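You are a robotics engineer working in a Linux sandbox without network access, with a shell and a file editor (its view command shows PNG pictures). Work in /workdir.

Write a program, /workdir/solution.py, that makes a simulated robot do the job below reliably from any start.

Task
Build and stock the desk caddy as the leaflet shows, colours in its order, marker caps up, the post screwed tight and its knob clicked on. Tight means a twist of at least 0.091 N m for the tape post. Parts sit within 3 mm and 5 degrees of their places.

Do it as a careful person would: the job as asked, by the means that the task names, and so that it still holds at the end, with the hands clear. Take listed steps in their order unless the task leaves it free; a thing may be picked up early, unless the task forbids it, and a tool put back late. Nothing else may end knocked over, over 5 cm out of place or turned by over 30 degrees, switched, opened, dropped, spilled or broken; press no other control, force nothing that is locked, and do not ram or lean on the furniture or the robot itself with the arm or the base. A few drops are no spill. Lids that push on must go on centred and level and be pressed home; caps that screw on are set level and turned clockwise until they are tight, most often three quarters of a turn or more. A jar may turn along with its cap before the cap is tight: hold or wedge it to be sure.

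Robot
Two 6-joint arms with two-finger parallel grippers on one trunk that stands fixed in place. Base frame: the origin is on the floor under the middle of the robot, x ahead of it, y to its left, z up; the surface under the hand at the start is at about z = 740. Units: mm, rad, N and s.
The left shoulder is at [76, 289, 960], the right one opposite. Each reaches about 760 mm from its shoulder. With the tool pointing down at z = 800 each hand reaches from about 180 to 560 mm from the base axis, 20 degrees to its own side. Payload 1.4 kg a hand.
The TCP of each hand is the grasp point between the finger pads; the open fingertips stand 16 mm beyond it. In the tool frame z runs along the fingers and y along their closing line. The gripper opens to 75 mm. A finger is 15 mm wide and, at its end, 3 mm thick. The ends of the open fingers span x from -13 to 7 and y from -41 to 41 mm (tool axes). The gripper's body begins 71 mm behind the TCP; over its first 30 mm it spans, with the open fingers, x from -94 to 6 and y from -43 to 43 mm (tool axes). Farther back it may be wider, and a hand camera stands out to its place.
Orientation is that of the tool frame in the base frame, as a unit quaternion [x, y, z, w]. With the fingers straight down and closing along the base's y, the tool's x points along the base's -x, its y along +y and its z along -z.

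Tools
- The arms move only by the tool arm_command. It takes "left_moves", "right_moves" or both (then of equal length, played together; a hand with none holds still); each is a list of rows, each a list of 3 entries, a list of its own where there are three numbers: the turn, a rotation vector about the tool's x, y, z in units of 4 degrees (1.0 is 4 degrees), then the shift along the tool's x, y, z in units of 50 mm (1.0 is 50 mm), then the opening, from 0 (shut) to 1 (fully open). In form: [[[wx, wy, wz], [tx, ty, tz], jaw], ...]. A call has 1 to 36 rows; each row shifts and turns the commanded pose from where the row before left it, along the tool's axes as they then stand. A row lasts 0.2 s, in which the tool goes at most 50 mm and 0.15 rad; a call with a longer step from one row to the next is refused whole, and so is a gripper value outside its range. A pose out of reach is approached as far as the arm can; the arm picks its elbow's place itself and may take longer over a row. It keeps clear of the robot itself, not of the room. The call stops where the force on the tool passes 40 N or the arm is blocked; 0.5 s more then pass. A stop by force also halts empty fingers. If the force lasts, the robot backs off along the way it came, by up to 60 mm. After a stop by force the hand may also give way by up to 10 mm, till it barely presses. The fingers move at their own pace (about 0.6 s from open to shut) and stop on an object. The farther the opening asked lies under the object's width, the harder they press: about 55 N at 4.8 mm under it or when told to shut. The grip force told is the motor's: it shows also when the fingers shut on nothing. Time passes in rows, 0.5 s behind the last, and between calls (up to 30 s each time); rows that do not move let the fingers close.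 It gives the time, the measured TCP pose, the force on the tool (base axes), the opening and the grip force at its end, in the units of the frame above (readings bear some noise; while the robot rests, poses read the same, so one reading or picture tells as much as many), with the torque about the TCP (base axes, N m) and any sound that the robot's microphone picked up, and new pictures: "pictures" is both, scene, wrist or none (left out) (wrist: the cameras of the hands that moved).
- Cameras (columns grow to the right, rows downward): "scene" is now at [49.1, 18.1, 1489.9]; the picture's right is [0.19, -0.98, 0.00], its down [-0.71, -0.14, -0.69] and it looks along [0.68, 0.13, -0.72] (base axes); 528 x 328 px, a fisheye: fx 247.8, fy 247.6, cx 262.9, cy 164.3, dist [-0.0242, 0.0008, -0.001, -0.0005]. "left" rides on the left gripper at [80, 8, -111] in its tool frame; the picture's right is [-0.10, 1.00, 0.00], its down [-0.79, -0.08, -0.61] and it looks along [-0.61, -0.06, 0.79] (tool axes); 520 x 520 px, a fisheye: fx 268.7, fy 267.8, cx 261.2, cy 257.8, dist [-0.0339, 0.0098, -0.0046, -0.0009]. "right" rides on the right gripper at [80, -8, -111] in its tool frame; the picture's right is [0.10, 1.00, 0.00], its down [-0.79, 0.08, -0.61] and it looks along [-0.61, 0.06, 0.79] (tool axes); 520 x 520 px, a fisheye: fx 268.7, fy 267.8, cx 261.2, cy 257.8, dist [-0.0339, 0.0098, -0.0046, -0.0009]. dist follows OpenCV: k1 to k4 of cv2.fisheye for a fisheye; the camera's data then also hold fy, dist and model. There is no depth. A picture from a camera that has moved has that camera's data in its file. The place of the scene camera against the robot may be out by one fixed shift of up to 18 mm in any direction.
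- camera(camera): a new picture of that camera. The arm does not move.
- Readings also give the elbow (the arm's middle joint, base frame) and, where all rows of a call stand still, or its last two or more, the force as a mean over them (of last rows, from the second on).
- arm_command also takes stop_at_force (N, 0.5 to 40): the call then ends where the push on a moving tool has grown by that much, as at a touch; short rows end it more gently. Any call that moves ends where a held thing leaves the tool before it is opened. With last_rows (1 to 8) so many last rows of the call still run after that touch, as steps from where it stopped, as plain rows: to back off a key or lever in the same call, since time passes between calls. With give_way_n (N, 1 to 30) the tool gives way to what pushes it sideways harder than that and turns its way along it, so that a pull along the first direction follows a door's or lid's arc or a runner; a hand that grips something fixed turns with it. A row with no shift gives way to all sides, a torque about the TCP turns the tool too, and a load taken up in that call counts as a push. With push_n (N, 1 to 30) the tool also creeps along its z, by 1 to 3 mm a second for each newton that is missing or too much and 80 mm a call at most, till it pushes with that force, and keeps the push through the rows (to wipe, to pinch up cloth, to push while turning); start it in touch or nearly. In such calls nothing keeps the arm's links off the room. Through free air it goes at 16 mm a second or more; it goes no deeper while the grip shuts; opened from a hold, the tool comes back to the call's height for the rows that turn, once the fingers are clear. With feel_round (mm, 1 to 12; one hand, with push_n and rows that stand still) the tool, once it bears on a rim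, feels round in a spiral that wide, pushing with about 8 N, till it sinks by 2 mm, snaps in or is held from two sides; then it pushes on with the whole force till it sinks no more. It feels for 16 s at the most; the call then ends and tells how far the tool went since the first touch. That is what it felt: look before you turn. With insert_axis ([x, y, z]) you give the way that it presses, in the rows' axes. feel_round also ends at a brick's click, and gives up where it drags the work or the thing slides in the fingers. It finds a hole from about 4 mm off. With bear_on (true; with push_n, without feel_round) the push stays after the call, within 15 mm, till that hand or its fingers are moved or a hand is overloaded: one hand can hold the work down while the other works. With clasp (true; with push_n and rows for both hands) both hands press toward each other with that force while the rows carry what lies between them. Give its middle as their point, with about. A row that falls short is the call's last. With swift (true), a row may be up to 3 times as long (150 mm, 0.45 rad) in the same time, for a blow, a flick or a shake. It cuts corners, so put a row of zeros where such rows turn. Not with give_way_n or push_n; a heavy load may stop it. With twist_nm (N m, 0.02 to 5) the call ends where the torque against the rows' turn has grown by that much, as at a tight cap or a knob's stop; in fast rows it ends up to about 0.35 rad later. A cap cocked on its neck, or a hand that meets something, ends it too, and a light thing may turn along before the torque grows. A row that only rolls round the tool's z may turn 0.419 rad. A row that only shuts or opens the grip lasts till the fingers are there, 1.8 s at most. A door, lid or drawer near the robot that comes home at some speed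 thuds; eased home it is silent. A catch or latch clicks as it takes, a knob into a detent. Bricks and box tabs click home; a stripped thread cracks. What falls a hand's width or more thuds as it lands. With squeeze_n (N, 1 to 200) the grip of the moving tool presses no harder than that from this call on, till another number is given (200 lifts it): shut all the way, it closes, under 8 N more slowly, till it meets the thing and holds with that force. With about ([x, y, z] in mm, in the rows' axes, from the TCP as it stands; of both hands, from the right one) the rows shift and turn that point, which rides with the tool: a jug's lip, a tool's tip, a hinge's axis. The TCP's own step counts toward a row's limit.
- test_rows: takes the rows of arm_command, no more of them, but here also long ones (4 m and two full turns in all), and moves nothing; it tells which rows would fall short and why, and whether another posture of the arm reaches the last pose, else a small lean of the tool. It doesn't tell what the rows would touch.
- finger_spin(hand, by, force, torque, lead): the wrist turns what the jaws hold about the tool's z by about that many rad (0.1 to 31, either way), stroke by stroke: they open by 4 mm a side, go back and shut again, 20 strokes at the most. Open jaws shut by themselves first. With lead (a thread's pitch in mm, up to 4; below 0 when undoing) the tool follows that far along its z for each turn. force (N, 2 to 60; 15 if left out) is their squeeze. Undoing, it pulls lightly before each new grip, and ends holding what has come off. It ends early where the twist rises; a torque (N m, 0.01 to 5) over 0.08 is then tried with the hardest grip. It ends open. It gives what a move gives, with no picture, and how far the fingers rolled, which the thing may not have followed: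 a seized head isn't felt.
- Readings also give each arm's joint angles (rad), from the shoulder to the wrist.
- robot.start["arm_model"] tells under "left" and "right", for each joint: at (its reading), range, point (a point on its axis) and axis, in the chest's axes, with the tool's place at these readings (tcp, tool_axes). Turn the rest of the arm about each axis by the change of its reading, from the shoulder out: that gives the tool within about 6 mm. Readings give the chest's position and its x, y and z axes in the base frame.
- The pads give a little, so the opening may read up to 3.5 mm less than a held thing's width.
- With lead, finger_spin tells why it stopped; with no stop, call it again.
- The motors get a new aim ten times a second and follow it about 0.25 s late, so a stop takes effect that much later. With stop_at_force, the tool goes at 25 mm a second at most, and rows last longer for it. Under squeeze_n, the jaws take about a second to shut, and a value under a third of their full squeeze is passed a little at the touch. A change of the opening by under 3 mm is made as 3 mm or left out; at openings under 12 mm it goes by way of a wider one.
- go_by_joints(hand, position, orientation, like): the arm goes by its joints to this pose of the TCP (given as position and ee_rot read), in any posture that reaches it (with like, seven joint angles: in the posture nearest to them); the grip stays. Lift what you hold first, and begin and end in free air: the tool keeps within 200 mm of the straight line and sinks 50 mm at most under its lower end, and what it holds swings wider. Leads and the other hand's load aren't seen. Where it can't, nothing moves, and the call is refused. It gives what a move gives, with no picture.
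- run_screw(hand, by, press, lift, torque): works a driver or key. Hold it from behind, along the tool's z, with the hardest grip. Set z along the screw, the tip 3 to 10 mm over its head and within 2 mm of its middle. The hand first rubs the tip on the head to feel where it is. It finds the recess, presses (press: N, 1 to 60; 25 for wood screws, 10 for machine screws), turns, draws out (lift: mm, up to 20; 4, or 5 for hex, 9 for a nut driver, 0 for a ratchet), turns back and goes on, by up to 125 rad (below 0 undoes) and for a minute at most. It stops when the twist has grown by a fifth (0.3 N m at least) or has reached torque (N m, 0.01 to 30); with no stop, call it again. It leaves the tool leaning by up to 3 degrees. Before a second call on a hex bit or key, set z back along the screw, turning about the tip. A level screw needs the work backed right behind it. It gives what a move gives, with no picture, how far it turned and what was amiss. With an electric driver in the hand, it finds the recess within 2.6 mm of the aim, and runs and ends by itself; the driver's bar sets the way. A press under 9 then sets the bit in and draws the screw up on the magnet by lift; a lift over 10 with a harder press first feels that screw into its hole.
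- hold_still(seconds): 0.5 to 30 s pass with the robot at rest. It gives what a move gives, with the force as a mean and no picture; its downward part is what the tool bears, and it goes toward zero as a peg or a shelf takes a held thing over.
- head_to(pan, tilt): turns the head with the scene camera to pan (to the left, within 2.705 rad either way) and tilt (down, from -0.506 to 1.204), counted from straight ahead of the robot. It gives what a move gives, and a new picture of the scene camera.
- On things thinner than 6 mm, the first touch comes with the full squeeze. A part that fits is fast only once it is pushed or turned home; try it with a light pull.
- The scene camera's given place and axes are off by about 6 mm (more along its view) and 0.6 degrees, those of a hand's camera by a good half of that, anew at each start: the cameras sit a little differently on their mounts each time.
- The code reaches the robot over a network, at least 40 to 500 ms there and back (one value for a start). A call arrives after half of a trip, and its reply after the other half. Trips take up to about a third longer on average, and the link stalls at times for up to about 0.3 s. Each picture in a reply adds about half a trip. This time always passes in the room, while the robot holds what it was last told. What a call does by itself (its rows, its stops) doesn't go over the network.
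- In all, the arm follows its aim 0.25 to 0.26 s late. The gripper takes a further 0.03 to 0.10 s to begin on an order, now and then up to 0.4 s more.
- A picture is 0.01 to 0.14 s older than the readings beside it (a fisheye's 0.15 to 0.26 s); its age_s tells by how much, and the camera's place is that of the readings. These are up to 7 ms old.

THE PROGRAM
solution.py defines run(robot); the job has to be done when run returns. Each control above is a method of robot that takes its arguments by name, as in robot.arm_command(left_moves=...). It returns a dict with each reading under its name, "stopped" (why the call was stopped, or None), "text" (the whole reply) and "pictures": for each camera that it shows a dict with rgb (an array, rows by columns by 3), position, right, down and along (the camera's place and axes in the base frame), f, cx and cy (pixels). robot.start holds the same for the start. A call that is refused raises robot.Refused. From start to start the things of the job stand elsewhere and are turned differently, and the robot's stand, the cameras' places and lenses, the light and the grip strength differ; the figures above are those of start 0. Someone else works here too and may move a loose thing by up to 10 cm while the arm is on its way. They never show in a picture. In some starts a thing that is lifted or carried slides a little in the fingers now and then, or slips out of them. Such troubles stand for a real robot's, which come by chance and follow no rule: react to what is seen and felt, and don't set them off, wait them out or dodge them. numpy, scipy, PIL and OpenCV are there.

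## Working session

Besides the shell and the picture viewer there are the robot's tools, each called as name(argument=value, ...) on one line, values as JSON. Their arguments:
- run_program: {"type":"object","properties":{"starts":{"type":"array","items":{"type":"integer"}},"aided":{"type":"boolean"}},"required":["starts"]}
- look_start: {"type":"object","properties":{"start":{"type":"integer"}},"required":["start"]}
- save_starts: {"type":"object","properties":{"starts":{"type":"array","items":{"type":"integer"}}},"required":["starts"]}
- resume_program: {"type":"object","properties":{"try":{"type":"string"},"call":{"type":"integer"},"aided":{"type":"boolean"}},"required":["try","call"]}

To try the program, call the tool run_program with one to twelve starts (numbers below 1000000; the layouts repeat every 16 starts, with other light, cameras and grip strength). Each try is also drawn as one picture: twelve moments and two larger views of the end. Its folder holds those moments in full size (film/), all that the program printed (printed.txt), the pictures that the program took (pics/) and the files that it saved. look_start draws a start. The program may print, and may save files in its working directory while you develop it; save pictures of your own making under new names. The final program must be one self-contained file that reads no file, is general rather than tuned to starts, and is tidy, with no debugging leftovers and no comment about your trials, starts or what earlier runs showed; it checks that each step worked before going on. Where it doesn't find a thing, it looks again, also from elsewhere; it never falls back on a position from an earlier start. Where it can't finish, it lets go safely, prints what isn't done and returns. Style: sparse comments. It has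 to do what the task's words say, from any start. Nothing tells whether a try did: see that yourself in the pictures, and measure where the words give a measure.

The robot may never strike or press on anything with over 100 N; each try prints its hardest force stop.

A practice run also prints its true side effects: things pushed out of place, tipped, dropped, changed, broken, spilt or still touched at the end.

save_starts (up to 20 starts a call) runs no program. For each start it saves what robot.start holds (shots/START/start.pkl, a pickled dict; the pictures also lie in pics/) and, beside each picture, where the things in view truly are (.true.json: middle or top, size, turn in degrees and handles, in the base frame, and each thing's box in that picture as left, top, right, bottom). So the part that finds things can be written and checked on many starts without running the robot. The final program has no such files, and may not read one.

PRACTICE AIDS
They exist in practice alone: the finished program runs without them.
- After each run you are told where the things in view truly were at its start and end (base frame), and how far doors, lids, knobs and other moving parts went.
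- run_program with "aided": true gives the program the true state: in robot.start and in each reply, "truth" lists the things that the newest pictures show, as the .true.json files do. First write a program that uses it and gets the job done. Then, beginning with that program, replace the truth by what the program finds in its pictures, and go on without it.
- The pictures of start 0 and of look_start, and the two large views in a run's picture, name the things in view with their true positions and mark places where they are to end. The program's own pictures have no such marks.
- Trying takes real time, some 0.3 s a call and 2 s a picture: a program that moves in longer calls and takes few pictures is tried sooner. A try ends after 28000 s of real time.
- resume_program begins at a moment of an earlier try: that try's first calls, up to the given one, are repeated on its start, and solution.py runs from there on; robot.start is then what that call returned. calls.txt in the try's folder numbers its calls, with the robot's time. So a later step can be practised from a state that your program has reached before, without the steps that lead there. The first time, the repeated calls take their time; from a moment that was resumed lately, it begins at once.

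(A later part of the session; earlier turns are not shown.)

run_program(starts=[432,433,434,435,436,437,438,439,440,441,442,443])

```text
start 432: the program ran to its end; ended at 1578 s after 818 calls; force stops 0; side effects: none; picture: runs/055_start432/film.png
truly, at the start (base frame, mm): caddy base middle [405.0, -30.0, 753.0], turned -88.0 degrees; long caddy wall middle [249.0, -30.0, 772.0], turned -103.0 degrees; long caddy wall middle [290.0, -40.0, 772.0], turned -103.0 degrees; caddy cross wall middle [461.0, 276.0, 777.0], turned -4.0 degrees; caddy cross wall middle [458.0, 238.0, 777.0], turned -4.0 degrees; caddy cross wall middle [456.0, 200.0, 777.0], turned -4.0 degrees; caddy cross wall middle [454.0, 162.0, 777.0], turned -4.0 degrees; marker plate middle [402.0, 345.0, 748.0], turned 175.0 degrees; red felt marker middle [480.0, -366.0, 805.0], turned -90.0 degrees; blue felt marker middle [480.0, -274.0, 805.0], turned -90.0 degrees; green felt marker middle [480.0, -320.0, 805.0], turned -90.0 degrees; yellow memo block middle [327.0, -243.0, 779.0], turned 116.0 degrees; pink memo block middle [298.0, 149.0, 779.0], turned -121.0 degrees; purple tape roll middle [397.0, -462.0, 747.0], turned 147.0 degrees; orange tape roll middle [396.0, -242.0, 747.0], turned -128.0 degrees; black tape roll middle [315.0, -467.0, 747.0], turned 156.0 degrees
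truly, at the end (base frame, mm): caddy base middle [401.0, -33.0, 753.0], turned -89.0 degrees; long caddy wall middle [376.0, 4.0, 775.0], turned -89.0 degrees; long caddy wall middle [426.0, 5.0, 775.0], turned -89.0 degrees; caddy cross wall middle [402.0, -77.0, 787.0], turned 1.0 degrees; caddy cross wall middle [400.0, 28.0, 787.0], turned 2.0 degrees; caddy cross wall middle [399.0, 57.0, 787.0], turned 1.0 degrees; caddy cross wall middle [399.0, 86.0, 787.0], turned 1.0 degrees; marker plate middle [401.0, -25.0, 806.0], turned 91.0 degrees; red felt marker middle [400.0, 7.0, 816.0], turned -28.0 degrees; blue felt marker middle [401.0, -25.0, 815.0], turned -28.0 degrees; green felt marker middle [402.0, -57.0, 816.0], turned -28.0 degrees; yellow memo block middle [399.0, 71.0, 793.0], turned -89.0 degrees; pink memo block middle [400.0, 42.0, 793.0], turned 91.0 degrees; purple tape roll middle [403.0, -139.0, 761.0], turned 103.0 degrees; orange tape roll middle [404.0, -139.0, 776.0], turned 157.0 degrees; black tape roll middle [403.0, -139.0, 791.0], turned 115.0 degrees
The caddy is built and stocked.

start 433: the program ran to its end; ended at 1691 s after 790 calls; force stops 0; side effects: none; picture: runs/055_start433/film.png
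truly, at the start (base frame, mm): caddy base middle [481.0, 1.0, 753.0], turned -80.0 degrees; long caddy wall middle [297.0, -19.0, 772.0], turned -94.0 degrees; long caddy wall middle [339.0, -22.0, 772.0], turned -94.0 degrees; caddy cross wall middle [566.0, 338.0, 777.0], turned -3.0 degrees; caddy cross wall middle [564.0, 300.0, 777.0], turned -3.0 degrees; caddy cross wall middle [562.0, 262.0, 777.0], turned -3.0 degrees; caddy cross wall middle [560.0, 224.0, 777.0], turned -3.0 degrees; marker plate middle [412.0, 301.0, 748.0], turned -134.0 degrees; red felt marker middle [580.0, -332.0, 805.0], turned -83.0 degrees; blue felt marker middle [569.0, -241.0, 805.0], turned -83.0 degrees; green felt marker middle [574.0, -287.0, 805.0], turned -83.0 degrees; yellow memo block middle [359.0, 166.0, 779.0], turned 26.0 degrees; pink memo block middle [533.0, 424.0, 779.0], turned -16.0 degrees; purple tape roll middle [317.0, -311.0, 747.0], turned 131.0 degrees; orange tape roll middle [372.0, -419.0, 747.0], turned 98.0 degrees; black tape roll middle [411.0, -351.0, 747.0], turned -91.0 degrees
truly, at the end (base frame, mm): caddy base middle [476.0, -2.0, 753.0], turned -83.0 degrees; long caddy wall middle [447.0, 31.0, 775.0], turned -82.0 degrees; long caddy wall middle [497.0, 38.0, 775.0], turned -82.0 degrees; caddy cross wall middle [482.0, -46.0, 787.0], turned 8.0 degrees; caddy cross wall middle [468.0, 58.0, 787.0], turned 7.0 degrees; caddy cross wall middle [465.0, 87.0, 787.0], turned 8.0 degrees; caddy cross wall middle [461.0, 116.0, 787.0], turned 8.0 degrees; marker plate middle [476.0, 6.0, 806.0], turned 98.0 degrees; red felt marker middle [471.0, 38.0, 816.0], turned -7.0 degrees; blue felt marker middle [475.0, 6.0, 815.0], turned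 -7.0 degrees; green felt marker middle [480.0, -26.0, 815.0], turned -7.0 degrees; yellow memo block middle [462.0, 102.0, 793.0], turned -82.0 degrees; pink memo block middle [466.0, 72.0, 793.0], turned -82.0 degrees; purple tape roll middle [490.0, -108.0, 761.0], turned 45.0 degrees; orange tape roll middle [491.0, -108.0, 776.0], turned 29.0 degrees; black tape roll middle [491.0, -107.0, 791.0], turned 39.0 degrees
The caddy is built and stocked.

start 434: the program ran to its end; ended at 1524 s after 795 calls; force stops 0; side effects: none; picture: runs/055_start434/film.png
truly, at the start (base frame, mm): caddy base middle [425.0, -135.0, 753.0], turned -87.0 degrees; long caddy wall middle [258.0, -142.0, 772.0], turned -106.0 degrees; long caddy wall middle [299.0, -154.0, 772.0], turned -106.0 degrees; caddy cross wall middle [443.0, 231.0, 777.0], turned -2.0 degrees; caddy cross wall middle [441.0, 193.0, 777.0], turned -2.0 degrees; caddy cross wall middle [439.0, 155.0, 777.0], turned -2.0 degrees; caddy cross wall middle [438.0, 117.0, 777.0], turned -2.0 degrees; marker plate middle [264.0, 151.0, 748.0], turned 106.0 degrees; red felt marker middle [438.0, -428.0, 805.0], turned -93.0 degrees; blue felt marker middle [443.0, -336.0, 805.0], turned -93.0 degrees; green felt marker middle [440.0, -382.0, 805.0], turned -93.0 degrees; yellow memo block middle [268.0, 318.0, 779.0], turned 156.0 degrees; pink memo block middle [536.0, 304.0, 779.0], turned 8.0 degrees; purple tape roll middle [210.0, -386.0, 747.0], turned -43.0 degrees; orange tape roll middle [281.0, -314.0, 747.0], turned 179.0 degrees; black tape roll middle [300.0, -515.0, 747.0], turned -139.0 degrees
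truly, at the end (base frame, mm): caddy base middle [419.0, -137.0, 753.0], turned -90.0 degrees; long caddy wall middle [394.0, -100.0, 775.0], turned -89.0 degrees; long caddy wall middle [444.0, -99.0, 775.0], turned -89.0 degrees; caddy cross wall middle [420.0, -181.0, 787.0], turned -179.0 degrees; caddy cross wall middle [419.0, -76.0, 787.0], turned 1.0 degrees; caddy cross wall middle [418.0, -47.0, 787.0], turned 1.0 degrees; caddy cross wall middle [418.0, -18.0, 787.0], turned 1.0 degrees; marker plate middle [419.0, -129.0, 806.0], turned 90.0 degrees; red felt marker middle [418.0, -97.0, 816.0], turned 76.0 degrees; blue felt marker middle [419.0, -129.0, 815.0], turned -90.0 degrees; green felt marker middle [419.0, -161.0, 815.0], turned 91.0 degrees; yellow memo block middle [417.0, -31.0, 793.0], turned 91.0 degrees; pink memo block middle [417.0, -60.0, 793.0], turned -89.0 degrees; purple tape roll middle [421.0, -243.0, 761.0], turned -74.0 degrees; orange tape roll middle [420.0, -244.0, 776.0], turned 149.0 degrees; black tape roll middle [421.0, -243.0, 791.0], turned -135.0 degrees
The caddy is built and stocked.

start 435: the program ran to its end; ended at 1451 s after 786 calls; force stops 0; side effects: none; picture: runs/055_start435/film.png
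truly, at the start (base frame, mm): caddy base middle [529.0, 76.0, 753.0], turned -104.0 degrees; long caddy wall middle [336.0, 41.0, 772.0], turned -72.0 degrees; long caddy wall middle [376.0, 54.0, 772.0], turned -72.0 degrees; caddy cross wall middle [494.0, 394.0, 777.0], turned 7.0 degrees; caddy cross wall middle [498.0, 357.0, 777.0], turned 7.0 degrees; caddy cross wall middle [503.0, 319.0, 777.0], turned 7.0 degrees; caddy cross wall middle [507.0, 281.0, 777.0], turned 7.0 degrees; marker plate middle [375.0, 381.0, 748.0], turned -77.0 degrees; red felt marker middle [558.0, -209.0, 805.0], turned -93.0 degrees; blue felt marker middle [563.0, -117.0, 805.0], turned -93.0 degrees; green felt marker middle [561.0, -163.0, 805.0], turned -93.0 degrees; yellow memo block middle [542.0, 464.0, 779.0], turned 6.0 degrees; pink memo block middle [390.0, 278.0, 779.0], turned -154.0 degrees; purple tape roll middle [476.0, -136.0, 747.0], turned 105.0 degrees; orange tape roll middle [379.0, -117.0, 747.0], turned 34.0 degrees; black tape roll middle [544.0, -336.0, 747.0], turned -42.0 degrees
truly, at the end (base frame, mm): caddy base middle [535.0, 72.0, 753.0], turned -107.0 degrees; long caddy wall middle [522.0, 115.0, 776.0], turned -107.0 degrees; long caddy wall middle [570.0, 100.0, 775.0], turned -107.0 degrees; caddy cross wall middle [521.0, 30.0, 787.0], turned -17.0 degrees; caddy cross wall middle [553.0, 131.0, 787.0], turned -17.0 degrees; caddy cross wall middle [561.0, 158.0, 787.0], turned -17.0 degrees; caddy cross wall middle [570.0, 185.0, 787.0], turned -17.0 degrees; marker plate middle [537.0, 81.0, 806.0], turned -107.0 degrees; red felt marker middle [546.0, 111.0, 816.0], turned -107.0 degrees; blue felt marker middle [536.0, 81.0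, 815.0], turned -123.0 degrees; green felt marker middle [527.0, 50.0, 815.0], turned -123.0 degrees; yellow memo block middle [565.0, 172.0, 793.0], turned -107.0 degrees; pink memo block middle [556.0, 145.0, 793.0], turned -107.0 degrees; purple tape roll middle [503.0, -30.0, 761.0], turned 7.0 degrees; orange tape roll middle [504.0, -29.0, 776.0], turned 62.0 degrees; black tape roll middle [504.0, -29.0, 791.0], turned -12.0 degrees
The caddy is built and stocked.

start 436: the program ran to its end; ended at 1646 s after 800 calls; force stops 0; side effects: none; picture: runs/055_start436/film.png
truly, at the start (base frame, mm): caddy base middle [473.0, 23.0, 753.0], turned -76.0 degrees; long caddy wall middle [305.0, 50.0, 772.0], turned -84.0 degrees; long caddy wall middle [346.0, 55.0, 772.0], turned -84.0 degrees; caddy cross wall middle [499.0, 388.0, 777.0], turned 4.0 degrees; caddy cross wall middle [502.0, 350.0, 777.0], turned 4.0 degrees; caddy cross wall middle [505.0, 312.0, 777.0], turned 4.0 degrees; caddy cross wall middle [507.0, 275.0, 777.0], turned 4.0 degrees; marker plate middle [329.0, 331.0, 748.0], turned -155.0 degrees; red felt marker middle [499.0, -262.0, 805.0], turned -97.0 degrees; blue felt marker middle [511.0, -171.0, 805.0], turned -97.0 degrees; green felt marker middle [505.0, -216.0, 805.0], turned -97.0 degrees; yellow memo block middle [600.0, 333.0, 779.0], turned 58.0 degrees; pink memo block middle [323.0, 201.0, 779.0], turned 88.0 degrees; purple tape roll middle [724.0, -217.0, 747.0], turned 99.0 degrees; orange tape roll middle [375.0, -244.0, 747.0], turned -53.0 degrees; black tape roll middle [275.0, -138.0, 747.0], turned -121.0 degrees
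truly, at the end (base frame, mm): caddy base middle [469.0, 20.0, 753.0], turned -78.0 degrees; long caddy wall middle [437.0, 52.0, 776.0], turned -78.0 degrees; long caddy wall middle [486.0, 62.0, 775.0], turned -78.0 degrees; caddy cross wall middle [479.0, -23.0, 787.0], turned 12.0 degrees; caddy cross wall middle [456.0, 80.0, 787.0], turned 12.0 degrees; caddy cross wall middle [450.0, 108.0, 787.0], turned 12.0 degrees; caddy cross wall middle [444.0, 137.0, 787.0], turned 12.0 degrees; marker plate middle [467.0, 28.0, 806.0], turned 102.0 degrees; red felt marker middle [460.0, 59.0, 816.0], turned -138.0 degrees; blue felt marker middle [467.0, 28.0, 815.0], turned -138.0 degrees; green felt marker middle [474.0, -3.0, 816.0], turned -153.0 degrees; yellow memo block middle [445.0, 123.0, 793.0], turned -78.0 degrees; pink memo block middle [452.0, 95.0, 793.0], turned 103.0 degrees; purple tape roll middle [492.0, -84.0, 761.0], turned 17.0 degrees; orange tape roll middle [492.0, -83.0, 776.0], turned -44.0 degrees; black tape roll middle [491.0, -83.0, 791.0], turned -19.0 degrees
The caddy is built and stocked.

start 437: the program ran to its end; ended at 1449 s after 786 calls; force stops 0; side effects: none; picture: runs/055_start437/film.png
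truly, at the start (base frame, mm): caddy base middle [487.0, 33.0, 753.0], turned -83.0 degrees; long caddy wall middle [317.0, 101.0, 772.0], turned -96.0 degrees; long caddy wall middle [359.0, 96.0, 772.0], turned -96.0 degrees; caddy cross wall middle [560.0, 366.0, 777.0], turned 10.0 degrees; caddy cross wall middle [566.0, 329.0, 777.0], turned 10.0 degrees; caddy cross wall middle [573.0, 291.0, 777.0], turned 10.0 degrees; caddy cross wall middle [579.0, 254.0, 777.0], turned 10.0 degrees; marker plate middle [389.0, 292.0, 748.0], turned 51.0 degrees; red felt marker middle [411.0, -251.0, 805.0], turned -103.0 degrees; blue felt marker middle [432.0, -161.0, 805.0], turned -103.0 degrees; green felt marker middle [422.0, -206.0, 805.0], turned -103.0 degrees; yellow memo block middle [298.0, 263.0, 779.0], turned 20.0 degrees; pink memo block middle [323.0, 394.0, 779.0], turned 65.0 degrees; purple tape roll middle [397.0, -329.0, 747.0], turned 179.0 degrees; orange tape roll middle [590.0, -305.0, 747.0], turned 111.0 degrees; black tape roll middle [315.0, -243.0, 747.0], turned -81.0 degrees
truly, at the end (base frame, mm): caddy base middle [490.0, 33.0, 753.0], turned -82.0 degrees; long caddy wall middle [460.0, 66.0, 776.0], turned -82.0 degrees; long caddy wall middle [510.0, 73.0, 775.0], turned -82.0 degrees; caddy cross wall middle [496.0, -12.0, 787.0], turned 8.0 degrees; caddy cross wall middle [482.0, 93.0, 787.0], turned 8.0 degrees; caddy cross wall middle [478.0, 122.0, 787.0], turned 8.0 degrees; caddy cross wall middle [474.0, 151.0, 787.0], turned 8.0 degrees; marker plate middle [489.0, 42.0, 806.0], turned -82.0 degrees; red felt marker middle [484.0, 73.0, 816.0], turned -157.0 degrees; blue felt marker middle [489.0, 41.0, 816.0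], turned -157.0 degrees; green felt marker middle [494.0, 10.0, 815.0], turned -142.0 degrees; yellow memo block middle [476.0, 137.0, 793.0], turned -82.0 degrees; pink memo block middle [478.0, 107.0, 793.0], turned -82.0 degrees; purple tape roll middle [505.0, -72.0, 761.0], turned 157.0 degrees; orange tape roll middle [505.0, -72.0, 776.0], turned 142.0 degrees; black tape roll middle [505.0, -73.0, 791.0], turned 117.0 degrees
The caddy is built and stocked.

start 438: the program ran to its end; ended at 1418 s after 774 calls; force stops 0; side effects: none; picture: runs/055_start438/film.png
truly, at the start (base frame, mm): caddy base middle [485.0, 99.0, 753.0], turned -83.0 degrees; long caddy wall middle [290.0, 134.0, 772.0], turned -79.0 degrees; long caddy wall middle [331.0, 142.0, 772.0], turned -79.0 degrees; caddy cross wall middle [414.0, 409.0, 777.0], turned 27.0 degrees; caddy cross wall middle [431.0, 375.0, 777.0], turned 27.0 degrees; caddy cross wall middle [448.0, 341.0, 777.0], turned 27.0 degrees; caddy cross wall middle [466.0, 307.0, 777.0], turned 27.0 degrees; marker plate middle [290.0, 461.0, 748.0], turned -31.0 degrees; red felt marker middle [530.0, -216.0, 805.0], turned -90.0 degrees; blue felt marker middle [530.0, -124.0, 805.0], turned -90.0 degrees; green felt marker middle [530.0, -170.0, 805.0], turned -90.0 degrees; yellow memo block middle [310.0, 306.0, 779.0], turned -141.0 degrees; pink memo block middle [636.0, 432.0, 779.0], turned -93.0 degrees; purple tape roll middle [354.0, -86.0, 747.0], turned 179.0 degrees; orange tape roll middle [281.0, -94.0, 747.0], turned 48.0 degrees; black tape roll middle [656.0, -209.0, 747.0], turned -94.0 degrees
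truly, at the end (base frame, mm): caddy base middle [489.0, 98.0, 753.0], turned -84.0 degrees; long caddy wall middle [460.0, 132.0, 776.0], turned -83.0 degrees; caddy cross wall middle [494.0, 54.0, 787.0], turned 7.0 degrees; caddy cross wall middle [482.0, 159.0, 787.0], turned 7.0 degrees; caddy cross wall middle [478.0, 187.0, 787.0], turned 7.0 degrees; caddy cross wall middle [475.0, 216.0, 787.0], turned 7.0 degrees; marker plate middle [488.0, 106.0, 806.0], turned -83.0 degrees; red felt marker middle [484.0, 138.0, 815.0], turned 6.0 degrees; blue felt marker middle [487.0, 106.0, 815.0], turned -144.0 degrees; green felt marker middle [492.0, 74.0, 816.0], turned -158.0 degrees; yellow memo block middle [476.0, 202.0, 793.0], turned -83.0 degrees; pink memo block middle [479.0, 173.0, 793.0], turned -83.0 degrees; purple tape roll middle [501.0, -8.0, 761.0], turned -134.0 degrees; orange tape roll middle [501.0, -7.0, 776.0], turned 41.0 degrees; black tape roll middle [501.0, -7.0, 791.0], turned -146.0 degrees; white tape roll middle [501.0, -8.0, 806.0], turned -138.0 degrees
The caddy is built and stocked.

start 439: the program ran to its end; ended at 1846 s after 653 calls; force stops 0; side effects: none; picture: runs/055_start439/film.png
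truly, at the start (base frame, mm): caddy base middle [544.0, -81.0, 753.0], turned -87.0 degrees; long caddy wall middle [367.0, 44.0, 772.0], turned -98.0 degrees; long caddy wall middle [409.0, 38.0, 772.0], turned -98.0 degrees; caddy cross wall middle [549.0, 266.0, 777.0], turned -3.0 degrees; caddy cross wall middle [547.0, 228.0, 777.0], turned -3.0 degrees; caddy cross wall middle [545.0, 190.0, 777.0], turned -3.0 degrees; caddy cross wall middle [544.0, 152.0, 777.0], turned -3.0 degrees; marker plate middle [647.0, 325.0, 748.0], turned 90.0 degrees; red felt marker middle [551.0, -367.0, 805.0], turned -78.0 degrees; blue felt marker middle [532.0, -277.0, 805.0], turned -78.0 degrees; green felt marker middle [542.0, -322.0, 805.0], turned -78.0 degrees; yellow memo block middle [455.0, 193.0, 779.0], turned 136.0 degrees; pink memo block middle [305.0, 233.0, 779.0], turned -168.0 degrees; purple tape roll middle [313.0, -372.0, 747.0], turned 59.0 degrees; orange tape roll middle [426.0, -177.0, 747.0], turned -135.0 degrees; black tape roll middle [355.0, -293.0, 747.0], turned 63.0 degrees
truly, at the end (base frame, mm): caddy base middle [532.0, -80.0, 753.0], turned -82.0 degrees; long caddy wall middle [502.0, -46.0, 776.0], turned 98.0 degrees; long caddy wall middle [552.0, -39.0, 775.0], turned -82.0 degrees; caddy cross wall middle [547.0, 266.0, 777.0], turned -4.0 degrees; caddy cross wall middle [544.0, 228.0, 777.0], turned -4.0 degrees; caddy cross wall middle [539.0, 152.0, 777.0], turned -4.0 degrees; caddy cross wall middle [516.0, 38.0, 787.0], turned 8.0 degrees; marker plate middle [647.0, 325.0, 748.0], turned 90.0 degrees; red felt marker middle [551.0, -367.0, 805.0], turned -78.0 degrees; blue felt marker middle [532.0, -277.0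, 805.0], turned -78.0 degrees; green felt marker middle [542.0, -322.0, 805.0], turned -78.0 degrees; yellow memo block middle [455.0, 193.0, 779.0], turned 136.0 degrees; pink memo block middle [305.0, 233.0, 779.0], turned -168.0 degrees; purple tape roll middle [313.0, -372.0, 747.0], turned 59.0 degrees; orange tape roll middle [426.0, -177.0, 747.0], turned -135.0 degrees; black tape roll middle [355.0, -293.0, 747.0], turned 63.0 degrees
Giving up: the cross wall does not go in
Not done: cross wall, cross wall, cross wall, plate, post, purple roll, orange roll, black roll, white roll, knob, yellow memo, pink memo, red marker, blue marker, green marker

start 440: the program ran to its end; ended at 1654 s after 813 calls; force stops 0; side effects: none; picture: runs/055_start440/film.png
truly, at the start (base frame, mm): caddy base middle [421.0, -34.0, 753.0], turned -95.0 degrees; long caddy wall middle [214.0, 20.0, 772.0], turned -88.0 degrees; long caddy wall middle [256.0, 22.0, 772.0], turned -88.0 degrees; caddy cross wall middle [455.0, 337.0, 777.0], turned 0.0 degrees; caddy cross wall middle [455.0, 299.0, 777.0], turned 0.0 degrees; caddy cross wall middle [455.0, 261.0, 777.0], turned 0.0 degrees; caddy cross wall middle [455.0, 223.0, 777.0], turned 0.0 degrees; marker plate middle [334.0, 339.0, 748.0], turned -119.0 degrees; red felt marker middle [450.0, -307.0, 805.0], turned -61.0 degrees; blue felt marker middle [406.0, -226.0, 805.0], turned -61.0 degrees; green felt marker middle [428.0, -266.0, 805.0], turned -61.0 degrees; yellow memo block middle [462.0, 153.0, 779.0], turned 74.0 degrees; pink memo block middle [326.0, 234.0, 779.0], turned 129.0 degrees; purple tape roll middle [300.0, -345.0, 747.0], turned -26.0 degrees; orange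 tape roll middle [234.0, -218.0, 747.0], turned 55.0 degrees; black tape roll middle [420.0, -396.0, 747.0], turned -134.0 degrees
truly, at the end (base frame, mm): caddy base middle [419.0, -37.0, 753.0], turned -96.0 degrees; long caddy wall middle [399.0, 3.0, 775.0], turned -96.0 degrees; long caddy wall middle [448.0, -2.0, 775.0], turned -96.0 degrees; caddy cross wall middle [432.0, 81.0, 787.0], turned -6.0 degrees; caddy cross wall middle [429.0, 52.0, 787.0], turned -6.0 degrees; caddy cross wall middle [426.0, 24.0, 787.0], turned -6.0 degrees; caddy cross wall middle [415.0, -81.0, 787.0], turned -6.0 degrees; marker plate middle [420.0, -28.0, 806.0], turned 84.0 degrees; red felt marker middle [424.0, 4.0, 815.0], turned 10.0 degrees; blue felt marker middle [420.0, -28.0, 816.0], turned 85.0 degrees; green felt marker middle [417.0, -60.0, 816.0], turned 84.0 degrees; yellow memo block middle [429.0, 68.0, 793.0], turned -96.0 degrees; pink memo block middle [428.0, 38.0, 793.0], turned 84.0 degrees; purple tape roll middle [407.0, -143.0, 761.0], turned -34.0 degrees; orange tape roll middle [409.0, -143.0, 776.0], turned -27.0 degrees; black tape roll middle [408.0, -143.0, 791.0], turned -141.0 degrees
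The caddy is built and stocked.

start 441: the program ran to its end; ended at 1677 s after 829 calls; force stops 0; side effects: none; picture: runs/055_start441/film.png
truly, at the start (base frame, mm): caddy base middle [493.0, 114.0, 753.0], turned -85.0 degrees; long caddy wall middle [310.0, 95.0, 772.0], turned -108.0 degrees; long caddy wall middle [350.0, 82.0, 772.0], turned -108.0 degrees; caddy cross wall middle [554.0, 414.0, 777.0], turned 15.0 degrees; caddy cross wall middle [564.0, 378.0, 777.0], turned 15.0 degrees; caddy cross wall middle [573.0, 341.0, 777.0], turned 15.0 degrees; caddy cross wall middle [583.0, 304.0, 777.0], turned 15.0 degrees; marker plate middle [351.0, 409.0, 748.0], turned -107.0 degrees; red felt marker middle [496.0, -246.0, 805.0], turned -101.0 degrees; blue felt marker middle [513.0, -156.0, 805.0], turned -101.0 degrees; green felt marker middle [505.0, -201.0, 805.0], turned -101.0 degrees; yellow memo block middle [280.0, 234.0, 779.0], turned 56.0 degrees; pink memo block middle [406.0, 296.0, 779.0], turned -2.0 degrees; purple tape roll middle [264.0, -151.0, 747.0], turned 111.0 degrees; orange tape roll middle [298.0, -239.0, 747.0], turned -26.0 degrees; black tape roll middle [333.0, -105.0, 747.0], turned 96.0 degrees
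truly, at the end (base frame, mm): caddy base middle [500.0, 102.0, 753.0], turned -86.0 degrees; long caddy wall middle [473.0, 137.0, 775.0], turned -86.0 degrees; long caddy wall middle [523.0, 141.0, 775.0], turned -86.0 degrees; caddy cross wall middle [492.0, 221.0, 787.0], turned 4.0 degrees; caddy cross wall middle [494.0, 192.0, 787.0], turned 4.0 degrees; caddy cross wall middle [496.0, 163.0, 787.0], turned 4.0 degrees; caddy cross wall middle [503.0, 58.0, 787.0], turned 4.0 degrees; marker plate middle [500.0, 110.0, 806.0], turned 94.0 degrees; red felt marker middle [498.0, 142.0, 815.0], turned -132.0 degrees; blue felt marker middle [500.0, 110.0, 815.0], turned -131.0 degrees; green felt marker middle [502.0, 78.0, 816.0], turned -161.0 degrees; yellow memo block middle [492.0, 206.0, 793.0], turned 94.0 degrees; pink memo block middle [494.0, 177.0, 793.0], turned 94.0 degrees; purple tape roll middle [507.0, -5.0, 761.0], turned 38.0 degrees; white tape roll middle [507.0, -4.0, 806.0], turned 144.0 degrees; post knob middle [507.0, -4.0, 829.0], turned -116.0 degrees
The caddy is built and stocked.

start 442: the program ran to its end; ended at 1603 s after 816 calls; force stops 0; side effects: none; picture: runs/055_start442/film.png
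truly, at the start (base frame, mm): caddy base middle [437.0, 44.0, 753.0], turned 84.0 degrees; long caddy wall middle [268.0, 89.0, 772.0], turned -97.0 degrees; long caddy wall middle [310.0, 83.0, 772.0], turned -97.0 degrees; caddy cross wall middle [461.0, 385.0, 777.0], turned 4.0 degrees; caddy cross wall middle [464.0, 347.0, 777.0], turned 4.0 degrees; caddy cross wall middle [466.0, 309.0, 777.0], turned 4.0 degrees; caddy cross wall middle [468.0, 271.0, 777.0], turned 4.0 degrees; marker plate middle [254.0, 288.0, 748.0], turned 47.0 degrees; red felt marker middle [426.0, -322.0, 805.0], turned -90.0 degrees; blue felt marker middle [425.0, -230.0, 805.0], turned -90.0 degrees; green felt marker middle [426.0, -276.0, 805.0], turned -90.0 degrees; yellow memo block middle [191.0, 102.0, 779.0], turned 175.0 degrees; pink memo block middle [295.0, 414.0, 779.0], turned -31.0 degrees; purple tape roll middle [341.0, -228.0, 747.0], turned 69.0 degrees; orange tape roll middle [328.0, -92.0, 747.0], turned 122.0 degrees; black tape roll middle [509.0, -352.0, 747.0], turned 114.0 degrees
truly, at the end (base frame, mm): caddy base middle [435.0, 46.0, 753.0], turned 84.0 degrees; long caddy wall middle [406.0, 12.0, 775.0], turned 84.0 degrees; long caddy wall middle [456.0, 7.0, 776.0], turned 84.0 degrees; caddy cross wall middle [440.0, 91.0, 787.0], turned -6.0 degrees; caddy cross wall middle [429.0, -14.0, 787.0], turned -6.0 degrees; caddy cross wall middle [426.0, -43.0, 787.0], turned -6.0 degrees; caddy cross wall middle [423.0, -72.0, 787.0], turned -6.0 degrees; marker plate middle [435.0, 39.0, 806.0], turned -96.0 degrees; red felt marker middle [432.0, 7.0, 816.0], turned -111.0 degrees; blue felt marker middle [434.0, 39.0, 816.0], turned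 -110.0 degrees; green felt marker middle [437.0, 71.0, 816.0], turned -111.0 degrees; yellow memo block middle [423.0, -58.0, 793.0], turned -95.0 degrees; pink memo block middle [426.0, -27.0, 793.0], turned -96.0 degrees; purple tape roll middle [446.0, 152.0, 761.0], turned 35.0 degrees; orange tape roll middle [447.0, 152.0, 776.0], turned -109.0 degrees; black tape roll middle [447.0, 152.0, 791.0], turned 113.0 degrees
The caddy is built and stocked.

start 443: the program ran to its end; ended at 1562 s after 812 calls; force stops 0; side effects: none; picture: runs/055_start443/film.png
truly, at the start (base frame, mm): caddy base middle [534.0, -22.0, 753.0], turned -93.0 degrees; long caddy wall middle [359.0, 13.0, 772.0], turned -100.0 degrees; long caddy wall middle [400.0, 5.0, 772.0], turned -100.0 degrees; caddy cross wall middle [581.0, 320.0, 777.0], turned -9.0 degrees; caddy cross wall middle [575.0, 283.0, 777.0], turned -9.0 degrees; caddy cross wall middle [569.0, 245.0, 777.0], turned -9.0 degrees; caddy cross wall middle [563.0, 207.0, 777.0], turned -9.0 degrees; marker plate middle [413.0, 336.0, 748.0], turned -29.0 degrees; red felt marker middle [544.0, -382.0, 805.0], turned -88.0 degrees; blue felt marker middle [541.0, -290.0, 805.0], turned -88.0 degrees; green felt marker middle [543.0, -336.0, 805.0], turned -88.0 degrees; yellow memo block middle [361.0, 223.0, 779.0], turned 83.0 degrees; pink memo block middle [301.0, 333.0, 779.0], turned 121.0 degrees; purple tape roll middle [462.0, -374.0, 747.0], turned -65.0 degrees; orange tape roll middle [315.0, -313.0, 747.0], turned 59.0 degrees; black tape roll middle [320.0, -436.0, 747.0], turned 131.0 degrees
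truly, at the end (base frame, mm): caddy base middle [532.0, -21.0, 753.0], turned -95.0 degrees; long caddy wall middle [560.0, 14.0, 775.0], turned -95.0 degrees; long caddy wall middle [510.0, 18.0, 776.0], turned -95.0 degrees; caddy cross wall middle [529.0, -66.0, 787.0], turned -5.0 degrees; caddy cross wall middle [537.0, 40.0, 787.0], turned -5.0 degrees; caddy cross wall middle [540.0, 69.0, 787.0], turned -5.0 degrees; caddy cross wall middle [542.0, 97.0, 787.0], turned -5.0 degrees; marker plate middle [533.0, -14.0, 806.0], turned -94.0 degrees; red felt marker middle [535.0, 19.0, 815.0], turned 41.0 degrees; blue felt marker middle [533.0, -14.0, 815.0], turned -35.0 degrees; green felt marker middle [531.0, -46.0, 815.0], turned -20.0 degrees; yellow memo block middle [539.0, 82.0, 793.0], turned 85.0 degrees; pink memo block middle [537.0, 54.0, 793.0], turned 85.0 degrees; purple tape roll middle [525.0, -127.0, 761.0], turned -26.0 degrees; orange tape roll middle [524.0, -127.0, 776.0], turned -20.0 degrees; black tape roll middle [524.0, -127.0, 791.0], turned 52.0 degrees
The caddy is built and stocked.
```

View /workdir/runs/055_start439/film.png

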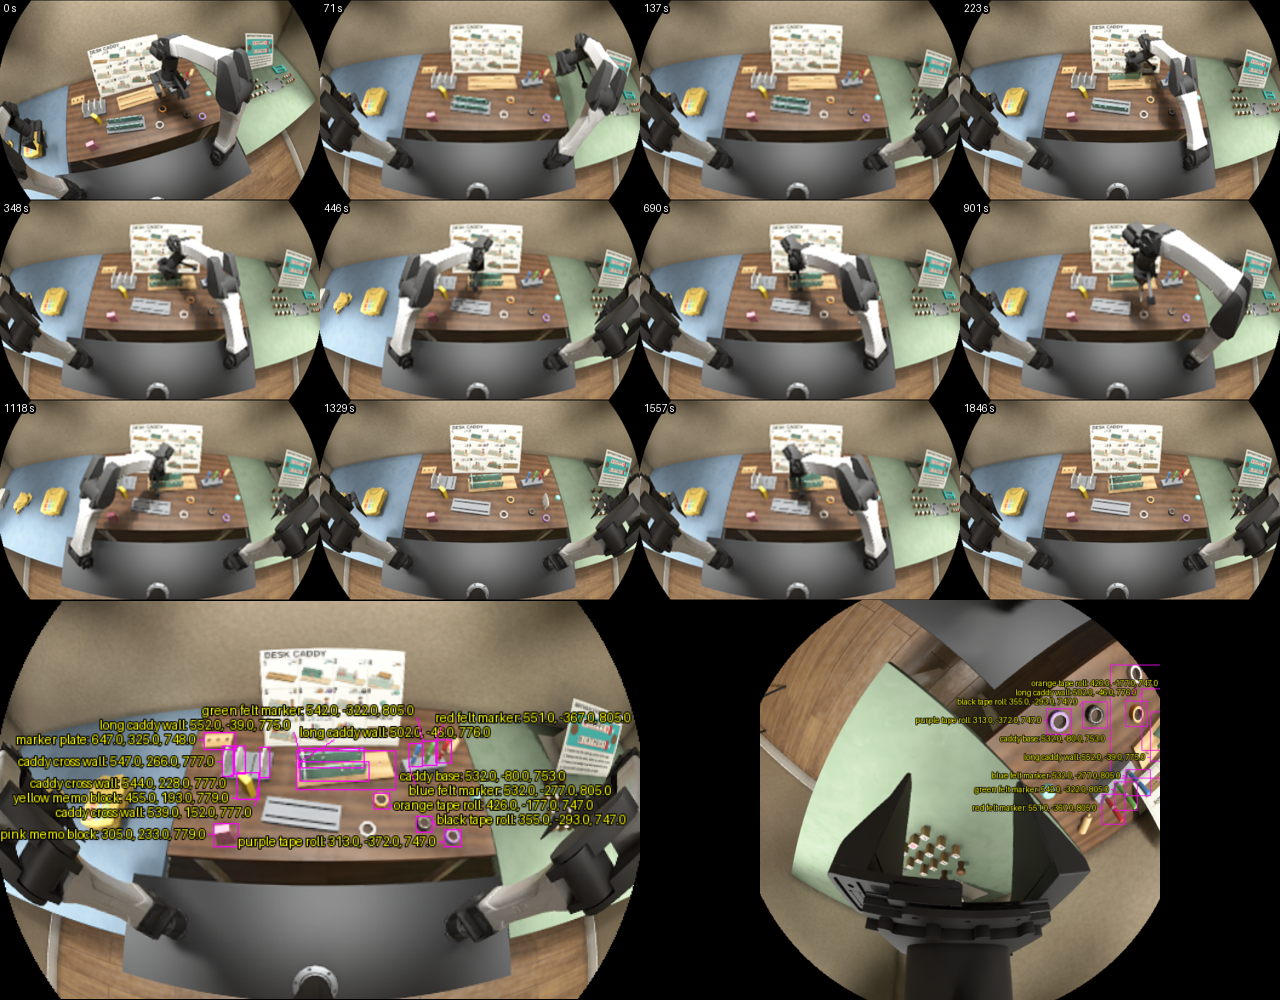

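```bash
cd /workdir; ls runs/055_start439; ls runs/055_start439/pics | wc -l; head -150 runs/055_start439/calls.txt | awk '{printf "%s:%s:%s  ", $1,$2,substr($4,1,4)} END {print ""}'; ls runs/055_start439/pics | grep png | head -70 | tr '\n' ' '; grep -n "def face_right" -A32 dev/src/g_search.py
```

```text
calls.txt
film
film.png
pics
printed.txt
solution.py
238
1:0.8:go_b  2:3.9:arm_  3:4.6:go_b  4:8.1:arm_  5:9.3:head  6:40.1:go_b  7:42.7:arm_  8:43.6:arm_  9:44.9:go_b  10:47.5:arm_  11:48.2:arm_  12:49.4:go_b  13:52.4:arm_  14:53.2:arm_  15:54.1:go_b  16:57.4:arm_  17:58.1:arm_  18:59.1:go_b  19:62.5:arm_  20:63.3:go_b  21:65.9:arm_  22:66.7:arm_  23:68.0:go_b  24:70.6:arm_  25:71.3:arm_  26:72.4:go_b  27:75.4:arm_  28:76.2:arm_  29:77.2:go_b  30:80.6:arm_  31:81.4:arm_  32:82.3:go_b  33:85.8:arm_  34:116.5:go_b  35:122.2:arm_  36:122.9:arm_  37:124.2:go_b  38:128.9:arm_  39:129.6:arm_  40:130.7:go_b  41:136.8:arm_  42:137.5:go_b  43:144.6:arm_  44:145.3:arm_  45:146.7:go_b  46:151.3:arm_  47:152.1:arm_  48:156.8:came  49:167.0:go_b  50:170.8:arm_  51:171.6:go_b  52:178.3:arm_  53:179.1:arm_  54:181.6:arm_  55:182.3:arm_  56:184.4:arm_  57:185.6:arm_  58:187.9:arm_  59:188.7:arm_  60:189.8:go_b  61:193.7:arm_  62:194.4:arm_  63:196.9:arm_  64:197.7:arm_  65:199.6:arm_  66:202.9:arm_  67:204.9:arm_  68:209.1:arm_  69:216.2:arm_  70:217.0:arm_  71:218.2:arm_  72:219.4:arm_  73:221.7:arm_  74:222.6:arm_  75:223.1:came  76:232.3:go_b  77:238.8:arm_  78:239.6:go_b  79:245.4:arm_  80:246.1:arm_  81:248.7:arm_  82:249.5:arm_  83:251.4:arm_  84:252.8:arm_  85:255.2:arm_  86:256.0:arm_  87:257.2:go_b  88:265.1:arm_  89:265.8:arm_  90:268.0:arm_  91:268.8:arm_  92:270.3:arm_  93:274.5:arm_  94:275.8:arm_  95:276.5:arm_  96:277.7:arm_  97:280.1:arm_  98:280.9:arm_  99:282.3:go_b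  100:286.9:arm_  101:287.7:go_b  102:294.4:arm_  103:295.1:arm_  104:297.6:arm_  105:298.3:arm_  106:300.2:arm_  107:301.4:arm_  108:302.6:arm_  109:305.1:arm_  110:305.9:arm_  111:307.0:go_b  112:310.4:arm_  113:311.1:arm_  114:313.4:arm_  115:314.2:arm_  116:316.0:arm_  117:319.4:arm_  118:321.5:arm_  119:325.7:arm_  120:330.3:arm_  121:334.9:arm_  122:342.1:arm_  123:342.8:arm_  124:344.0:arm_  125:345.1:arm_  126:347.5:arm_  127:348.3:arm_  128:348.6:came  129:350.1:go_b  130:356.5:arm_  131:357.2:go_b  132:362.9:arm_  133:363.6:arm_  134:366.1:arm_  135:366.9:arm_  136:368.9:arm_  137:370.1:arm_  138:372.4:arm_  139:373.2:arm_  140:374.3:go_b  141:377.2:arm_  142:377.9:arm_  143:380.0:arm_  144:380.8:arm_  145:382.1:arm_  146:386.3:arm_  147:387.7:arm_  148:391.8:arm_  149:396.4:arm_  150:401.0:arm_  
000_left.png 000_right.png 000_scene.png 006_scene.png 010_left.png 014_left.png 017_left.png 021_left.png 028_right.png 031_right.png 035_right.png 039_right.png 046_right.png 050_right.png 058_left.png 061_left.png 062_scene.png 069_right.png 071_right.png 076_right.png 079_right.png 081_right.png 089_right.png 093_right.png 094_scene.png 100_left.png 102_left.png 107_left.png 111_left.png 113_left.png 121_left.png 126_right.png 129_right.png 134_right.png 137_right.png 140_right.png 149_right.png 153_right.png 155_scene.png 160_left.png 162_left.png 167_left.png 170_left.png 172_left.png 185_left.png 189_left.png 190_scene.png 193_left.png 195_left.png 199_left.png 202_left.png 204_left.png 232_right.png 237_left.png 239_left.png 266_right.png 271_left.png 273_left.png 281_left.png 286_right.png 288_right.png 293_right.png 297_right.png 299_right.png 325_left.png 330_right.png 332_right.png 358_left.png 365_left.png 371_right.png 199:    def face_right(self, thing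):
200-        """Turns a thing end for end if its mark shows there; False if the pictures leave doubt."""
201-        kept, other = (self.mark_shown(thing, thing.pose() @ turn) for turn in (np.eye(4), END_FOR_END[thing.kind]))
202-        note("ends", thing, kept, other)  #D
203-        if other > kept:
204-            thing.local = thing.local @ END_FOR_END[thing.kind]
205-        return abs(other - kept) > 5
206-
207-    def name_colours(self, things, colours):
208-        """Shares out colours among things of one kind."""
209-        votes = np.full((len(things), len(colours)), 0.5)
210-        for picture in self.pictures:
211-            for o in self.world.outlines(picture, things):
212-                votes[things.index(o.body)] += [picture.likeness(colour, o.spot_uv).sum() for colour in colours]
213-        self.last = votes  #D
214-        odds = np.log(votes / votes.sum(1, keepdims=True))
215-        for thing, i in zip(things, max(permutations(range(len(colours)), len(things)), key=lambda p: odds[range(len(p)), p].sum())):
216-            thing.colour = colours[i]
217-
218-    def read_order(self, leaflet, panels, colours):
219-        """The order in which the leaflet shows some colours, and how clear that is."""
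220-        looks = np.array([(*COLOURS[colour][1], 0.4 * np.mean(COLOURS[colour][2])) for colour in colours])
221-        orders = np.array(list(permutations(range(len(colours)))))
222-        shifts, votes = grid(range(-4, 5), range(-4, 5), [0]), np.zeros(len(orders))
223-        for picture, places in product(self.pictures, panels):
224-            P = apply(leaflet.pose() @ LEAFLET_PLANE, np.c_[places, np.zeros(len(places))] + shifts[:, None])
225-            rim = P[[0, -1]].reshape(-1, 3)
226-            sharp = norm(np.diff(picture.project(P[0]), axis=0)).min() > 5
227-            if sharp and self.world.visible(picture, rim, np.zeros(len(rim)), self.world.blockers(picture, [leaflet])).all():
228-                r, g, b = np.moveaxis(np.log(picture.colour_at(picture.project(P)) + 8), -1, 0)
229-                found = np.stack([r - g, b - g, 0.4 * g], -1)
230-                scores = np.einsum("spk,opk->so", found - found.mean(1, keepdims=True), (looks - looks.mean(0))[orders])
231-                on_ink = np.argsort(np.minimum(r, np.minimum(g, b)).mean(1) - norm(found[..., :2] - found[..., :2].mean(1, keepdims=True)).mean(1))[:12]
```

```bash
cd /workdir; sed -n 165,206p dev/src/g_search.py; sed -n 1,110p dev/src/b_parts.py; cat runs/055_start439/pics/014_left.json | head -60; ls dev
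```

```text
                if apply(pose, thing.shape.points)[:, 2].min() > TABLE - 4:
                    rated.append((0.85 * self.support(thing, pose), pose, ASLANT))
        thing.known = False
        self.assign([thing], rated)
        if thing.known and not any(thing.local is pose for pose in poses):
            flips = [thing.local @ turned(np.eye(4), np.pi * axis, thing.shape.centre) for axis in (0 * X, X, Y, Z)]
            thing.local = max(flips, key=lambda pose: self.support(thing, pose) * (1 + UPRIGHT_BONUS.get(thing.kind, 0.01) * pose[2, 2]))

    @staticmethod
    def slots_shown(picture, o):
        """How plainly a picture shows the two inner slots in a long wall's outline."""
        inner = (np.abs(o.points[:, 0] - np.mean(SLOTS[1:3])) < 20) & (np.abs(o.directions[:, 0]) < 0.5)
        on, ahead, behind = (picture.project(apply(o.body.pose(), o.points + x * X)) for x in (0, -12, 12))
        ridges = picture.ridge_at(np.array([on, ahead, behind]), o.normals[None])
        across = (unit(behind - ahead) * o.normals).sum(1) ** 2
        return (np.dot((1, -0.5, -0.5), ridges) * across * o.length)[inner].sum()

    @staticmethod
    def peg_shown(picture, o):
        """How plainly a picture shows the peg in the post's outline."""
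        axis = apply(o.body.pose(), np.outer(POST_LENGTH + np.arange(3, 9), Z))
        aside = 8 * unit(np.cross(axis[-1] - axis[0], axis[0] - picture.eye))
        wood = [picture.likeness(o.body.colour, picture.project(axis + side * aside)).mean() for side in (0, -1, 1)]
        return ((picture.ridge_at(o.uv, o.normals) + np.dot((1, -0.5, -0.5), wood)) * o.length)[o.points[:, 2] > POST_LENGTH + 2].sum()

    def mark_shown(self, thing, pose):
        """How plainly the pictures show what tells the ends of a thing apart, if it has some pose."""
        before, total, shown = (thing.parent, thing.local), 0.0, self.peg_shown if thing.kind == "post" else self.slots_shown
        for picture in self.pictures:
            thing.parent, thing.local = None, self.merit(thing, pose, [picture], [loose(1.5, 0.5, 0, 1.5)])[2]
            total += sum(shown(picture, o) for o in self.world.outlines(picture, [thing]))
        thing.parent, thing.local = before
        return total

    def face_right(self, thing):
        """Turns a thing end for end if its mark shows there; False if the pictures leave doubt."""
        kept, other = (self.mark_shown(thing, thing.pose() @ turn) for turn in (np.eye(4), END_FOR_END[thing.kind]))
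        note("ends", thing, kept, other)  #D
        if other > kept:
            thing.local = thing.local @ END_FOR_END[thing.kind]
        return abs(other - kept) > 5

# ---------------------------------------------------------------- parts

TABLE = 740.0
BASE_TOP, GROOVE_FLOOR, GROOVE_X, GROOVE_Y, STUD_X = 13.5, 7.5, -37.3, 25.0, 106.5
WALL_TOP, SLOTS = 56.8, (-81.7, -52.6, -23.6, 81.7)
HOLES = (-32.0, 0.0, 32.0)
RACK_FLOOR, LONG_RACK, CROSS_RACK, MARKER_RACK = 4.0, (-21, 21), (-57, -19, 19, 57), (-46, 0, 46)
POST_RADIUS, POST_LENGTH, POST_FOOT, KNOB_RADIUS = 13.2, 67.0, 1.8, 18.6
ROLL_HEIGHT, MARKER_RADIUS = 15.0, 6.45
LEAFLET_SIZE, LEAFLET_LEAN, LEAFLET_DEPTH = (427.0, 304.0), 29.5 * DEG, 192.0
PALETTES = {"roll": ("black", "orange", "purple", "white"), "memo": ("pink", "yellow"), "marker": ("blue", "green", "red")}
# Where the leaflet's panels draw the parts of a kind, in the order of their places on the caddy.
DRAWN = {
    "roll": [[(-21.8, 131.7), (-21.8, 146.7), (79.8, 135.3), (79.8, 150)]],
    "memo": [[(18.8, 66.3), (26.8, 64.7)], [(116.8, 46.3), (127.2, 46.3)]],
    "marker": [[(-64.5, 62.3), (-55.8, 61.3), (-47.2, 59.7)], [(36.8, 69.7), (46.5, 68), (55.5, 66)]],
}
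UPRIGHT = (X, Z, -Y)
FULL_OPENING = 75.0
DECK_CORNER, MAST = (165, 430, 860), (-50, 0)
DECK = Solid(corners((-100, -DECK_CORNER[1], TABLE), DECK_CORNER))
CAMERA_SOLIDS = [Solid(corners((70, -22, -134), (104, 22, -99))), Solid(rod((-15, 0, -116), (85, 0, -116), 12))]


def base_shape():
    shape = Shape().box((-141, -48, 0), (141, 48, BASE_TOP))
    for y in (-GROOVE_Y, GROOVE_Y):
        shape.prism(rectangle((GROOVE_X - 94.1, y - 3.1), (GROOVE_X + 94.1, y + 3.1)), 0, BASE_TOP, hole=True)
    shape.lathe([(3, BASE_TOP), (3, 23), (0.8, 26)], STUD_X)
    return shape.paint(grid(np.linspace(-132, 132, 12), (-40, -10, 10, 40), [BASE_TOP]), Z)


def long_wall_shape():
    outline, top = [(-93.5, 0), (93.5, 0), (93.5, WALL_TOP)], WALL_TOP
    for x in SLOTS[::-1]:
        outline += [(x + 4.5, top), (x + 3, top - 1.5), (x + 3, 31.6), (x - 3, 31.6), (x - 3, top - 1.5), (x - 4.5, top)]
    shape = Shape().prism(outline + [(-93.5, top)], -2.5, 2.5, UPRIGHT).fill(corners((-93.5, -2.5, 0), (93.5, 2.5, 31.6)))
    for a, b in zip((-96.5,) + SLOTS, SLOTS + (96.5,)):
        shape.fill(corners((a + 3, -2.5, 30), (b - 3, 2.5, top)))
    for side in (-1, 1):
        shape.paint(grid((-88, -67, -38, -8, 15, 40, 67, 88), [2.5 * side], (22, 45)), side * Y)
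    return shape.paint(grid((-67, -38, -8, 15, 40, 67), [0], [top]), Z)


def cross_wall_shape():
    arch = [(39 * np.cos(a), 51.4 + 14.4 * np.sin(a)) for a in np.linspace(0, np.pi, 19)]
    outline = [(-39, 0)]
    for x in (-GROOVE_Y, GROOVE_Y):
        outline += [(x - 3.05, 0), (x - 3.05, 26), (x + 3.05, 26), (x + 3.05, 0)]
    shape = Shape().prism(outline + [(39, 0)] + arch, -2.5, 2.5, UPRIGHT)
    shape.fill([(x, y, z) for x, z in arch[::2] + [(-39, 26), (39, 26)] for y in (-2.5, 2.5)])
    for a, b in ((-39, -28.05), (-21.95, 21.95), (28.05, 39)):
        shape.fill(corners((a, -2.5, 0), (b, 2.5, 28)))
    for side in (-1, 1):
        shape.paint(grid((-30, -10, 10, 30), [2.5 * side], (36, 52)), side * Y)
    return shape.paint(np.array([(x, 0, z) for x, z in arch[5:14:2]]), Z)


def rack_shape(x, y, z, grooves=(), reach=0.0):
    shape = Shape().box((-x, -y, 0), (x, y, z))
    for at in grooves:
        shape.prism(rectangle((-reach, at - 3), (reach, at + 3)), 0, z, hole=True)
    top = np.r_[grid(np.linspace(5 - x, x - 5, 6), (5 - y, y - 5), [z]), grid((5 - x, x - 5), np.linspace(5 - y, y - 5, 5), [z])]
    return shape.paint(top, Z)


def plate_shape():
    half = [(21.5, 0), (21.5, 6.3), (27.7, 6.3), (27.7, 16)]
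    shape = Shape().prism(half + [(-y, z) for y, z in half[::-1]], -49.5, 49.5, (Y, Z, X))
    shape.fill(corners((-49.5, -27.7, 6.3), (49.5, 27.7, 16))).fill(corners((-49.5, -21.5, 0), (49.5, 21.5, 7)))
    for x in HOLES:
        shape.circle(7.2, 16, 1, x, hole=True).circle(7.2, 0, -1, x, hole=True)
    shape.paint(grid((-43, -16, 16, 43), (-14, 14), [0]), -Z)
    return shape.paint(np.r_[grid((-43, -21, 0, 21, 43), (-21, 21), [16]), grid((-16, 16), [0], [16])], Z)


def post_shape():
    r, h = POST_RADIUS, POST_LENGTH
    shape = Shape().lathe([(r - 0.5, POST_FOOT), (r, POST_FOOT + 0.5), (r, h - 3), (r - 2.3, h)]).fill(rod(0 * Z, 3 * Z, 6))
    shape.circle(r - 0.5, POST_FOOT, -1).circle(r - 2.3, h, 1)
    shape.lathe([(3.9, h), (3.9, h + 9), (2.9, h + 10.2)]).circle(2.9, h + 10.2, 1)
    for z in (8, 24, 40, 54):
        shape.paint(r * spokes(10) + z * Z, spokes(10))
    return shape


def knob_shape():
    r = KNOB_RADIUS
    shape = Shape().lathe([(r - 0.4, 0), (r, 0.8), (r, 10.5), (14.9, 17.4), (5.9, 19.6)])
    shape.circle(r - 0.4, 0, -1).circle(4.1, 0, -1, hole=True).circle(14.9, 17.4, 1)
    return shape.paint(9 * spokes(8) + 19 * Z, Z).paint(11 * spokes(8), -Z).paint(r * spokes(8) + 6 * Z, spokes(8))


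def roll_shape():
    shape = Shape().cylinder(21, 0, ROLL_HEIGHT).circle(14.4, ROLL_HEIGHT, 1, hole=True)
    return shape.paint(18.8 * spokes(16) + ROLL_HEIGHT * Z, Z).paint(21 * spokes(16) + 7.5 * Z, spokes(16))


def memo_shape():
    shape = Shape().box((-10.35, -20.8, 0), (10.35, 20.8, 77.8)).paint(grid((-5, 5), (-15, 0, 15), [77.8]), Z)
    for side in (-1, 1):
        shape.paint(grid([10.35 * side], (-14, 14), (10, 40, 68)), side * X)
        shape.paint(grid([0], [20.8 * side], (10, 40, 68)), side * Y)
    return shape


def marker_shape():
    r = MARKER_RADIUS
    shape = Shape().lathe([(r - 0.8, 0), (r, 1), (r, 119.3), (r - 1, 122.3)]).circle(r - 0.8, 0, -1).circle(r - 1, 122.3, 1)
    for z in (44.3, 76.6, 83.3):
{"position": [359.1, 454.5, 1019.7], "right": [0.4118, 0.9073, -0.0851], "down": [0.5045, -0.1492, 0.8505], "along": [0.7589, -0.3932, -0.5192], "f": 268.7, "cx": 261.2, "cy": 257.8, "fy": 267.8, "dist": [-0.0339, 0.0098, -0.0046, -0.0009], "model": "fisheye", "age_s": 0.205}__pycache__
_e.py
_t.py
b1.py
ba.py
build.py
d1.py
d2.py
d3.py
d4.py
d5.py
d6.py
d7.py
d8.py
d9.py
dry.py
dry16.sh
dv.py
e1.py
ed.py
ends.py
ent.py
err.py
err50.py
explib.py
f1.py
f2.py
f3.py
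f4.py
f5.py
fing.py
fitshape.py
full.py
harness.sh
k2.py
k3.py
k4.py
k5.py
k6.py
k7.py
k8.py
kfit.py
kin.py
kn.py
kp.py
l1.py
lib.py
m1.py
m2.py
m3.py
m4.py
m5.py
m6.py
off.py
old
old_geom.py
ov.py
plot.py
run16.sh
s1.py
s2.py
s3.py
s4.py
s5.py
s6.py
sc.py
sc2.py
sc3.py
sc4.py
sheet.py
shp.py
slides.py
src
st.py
st2.py
st3.py
st4.py
t1.py
t2.py
t3.py
t4.py
t5.py
t6.py
tr.sh
util.py
w1.py
z.py
z2.py
```

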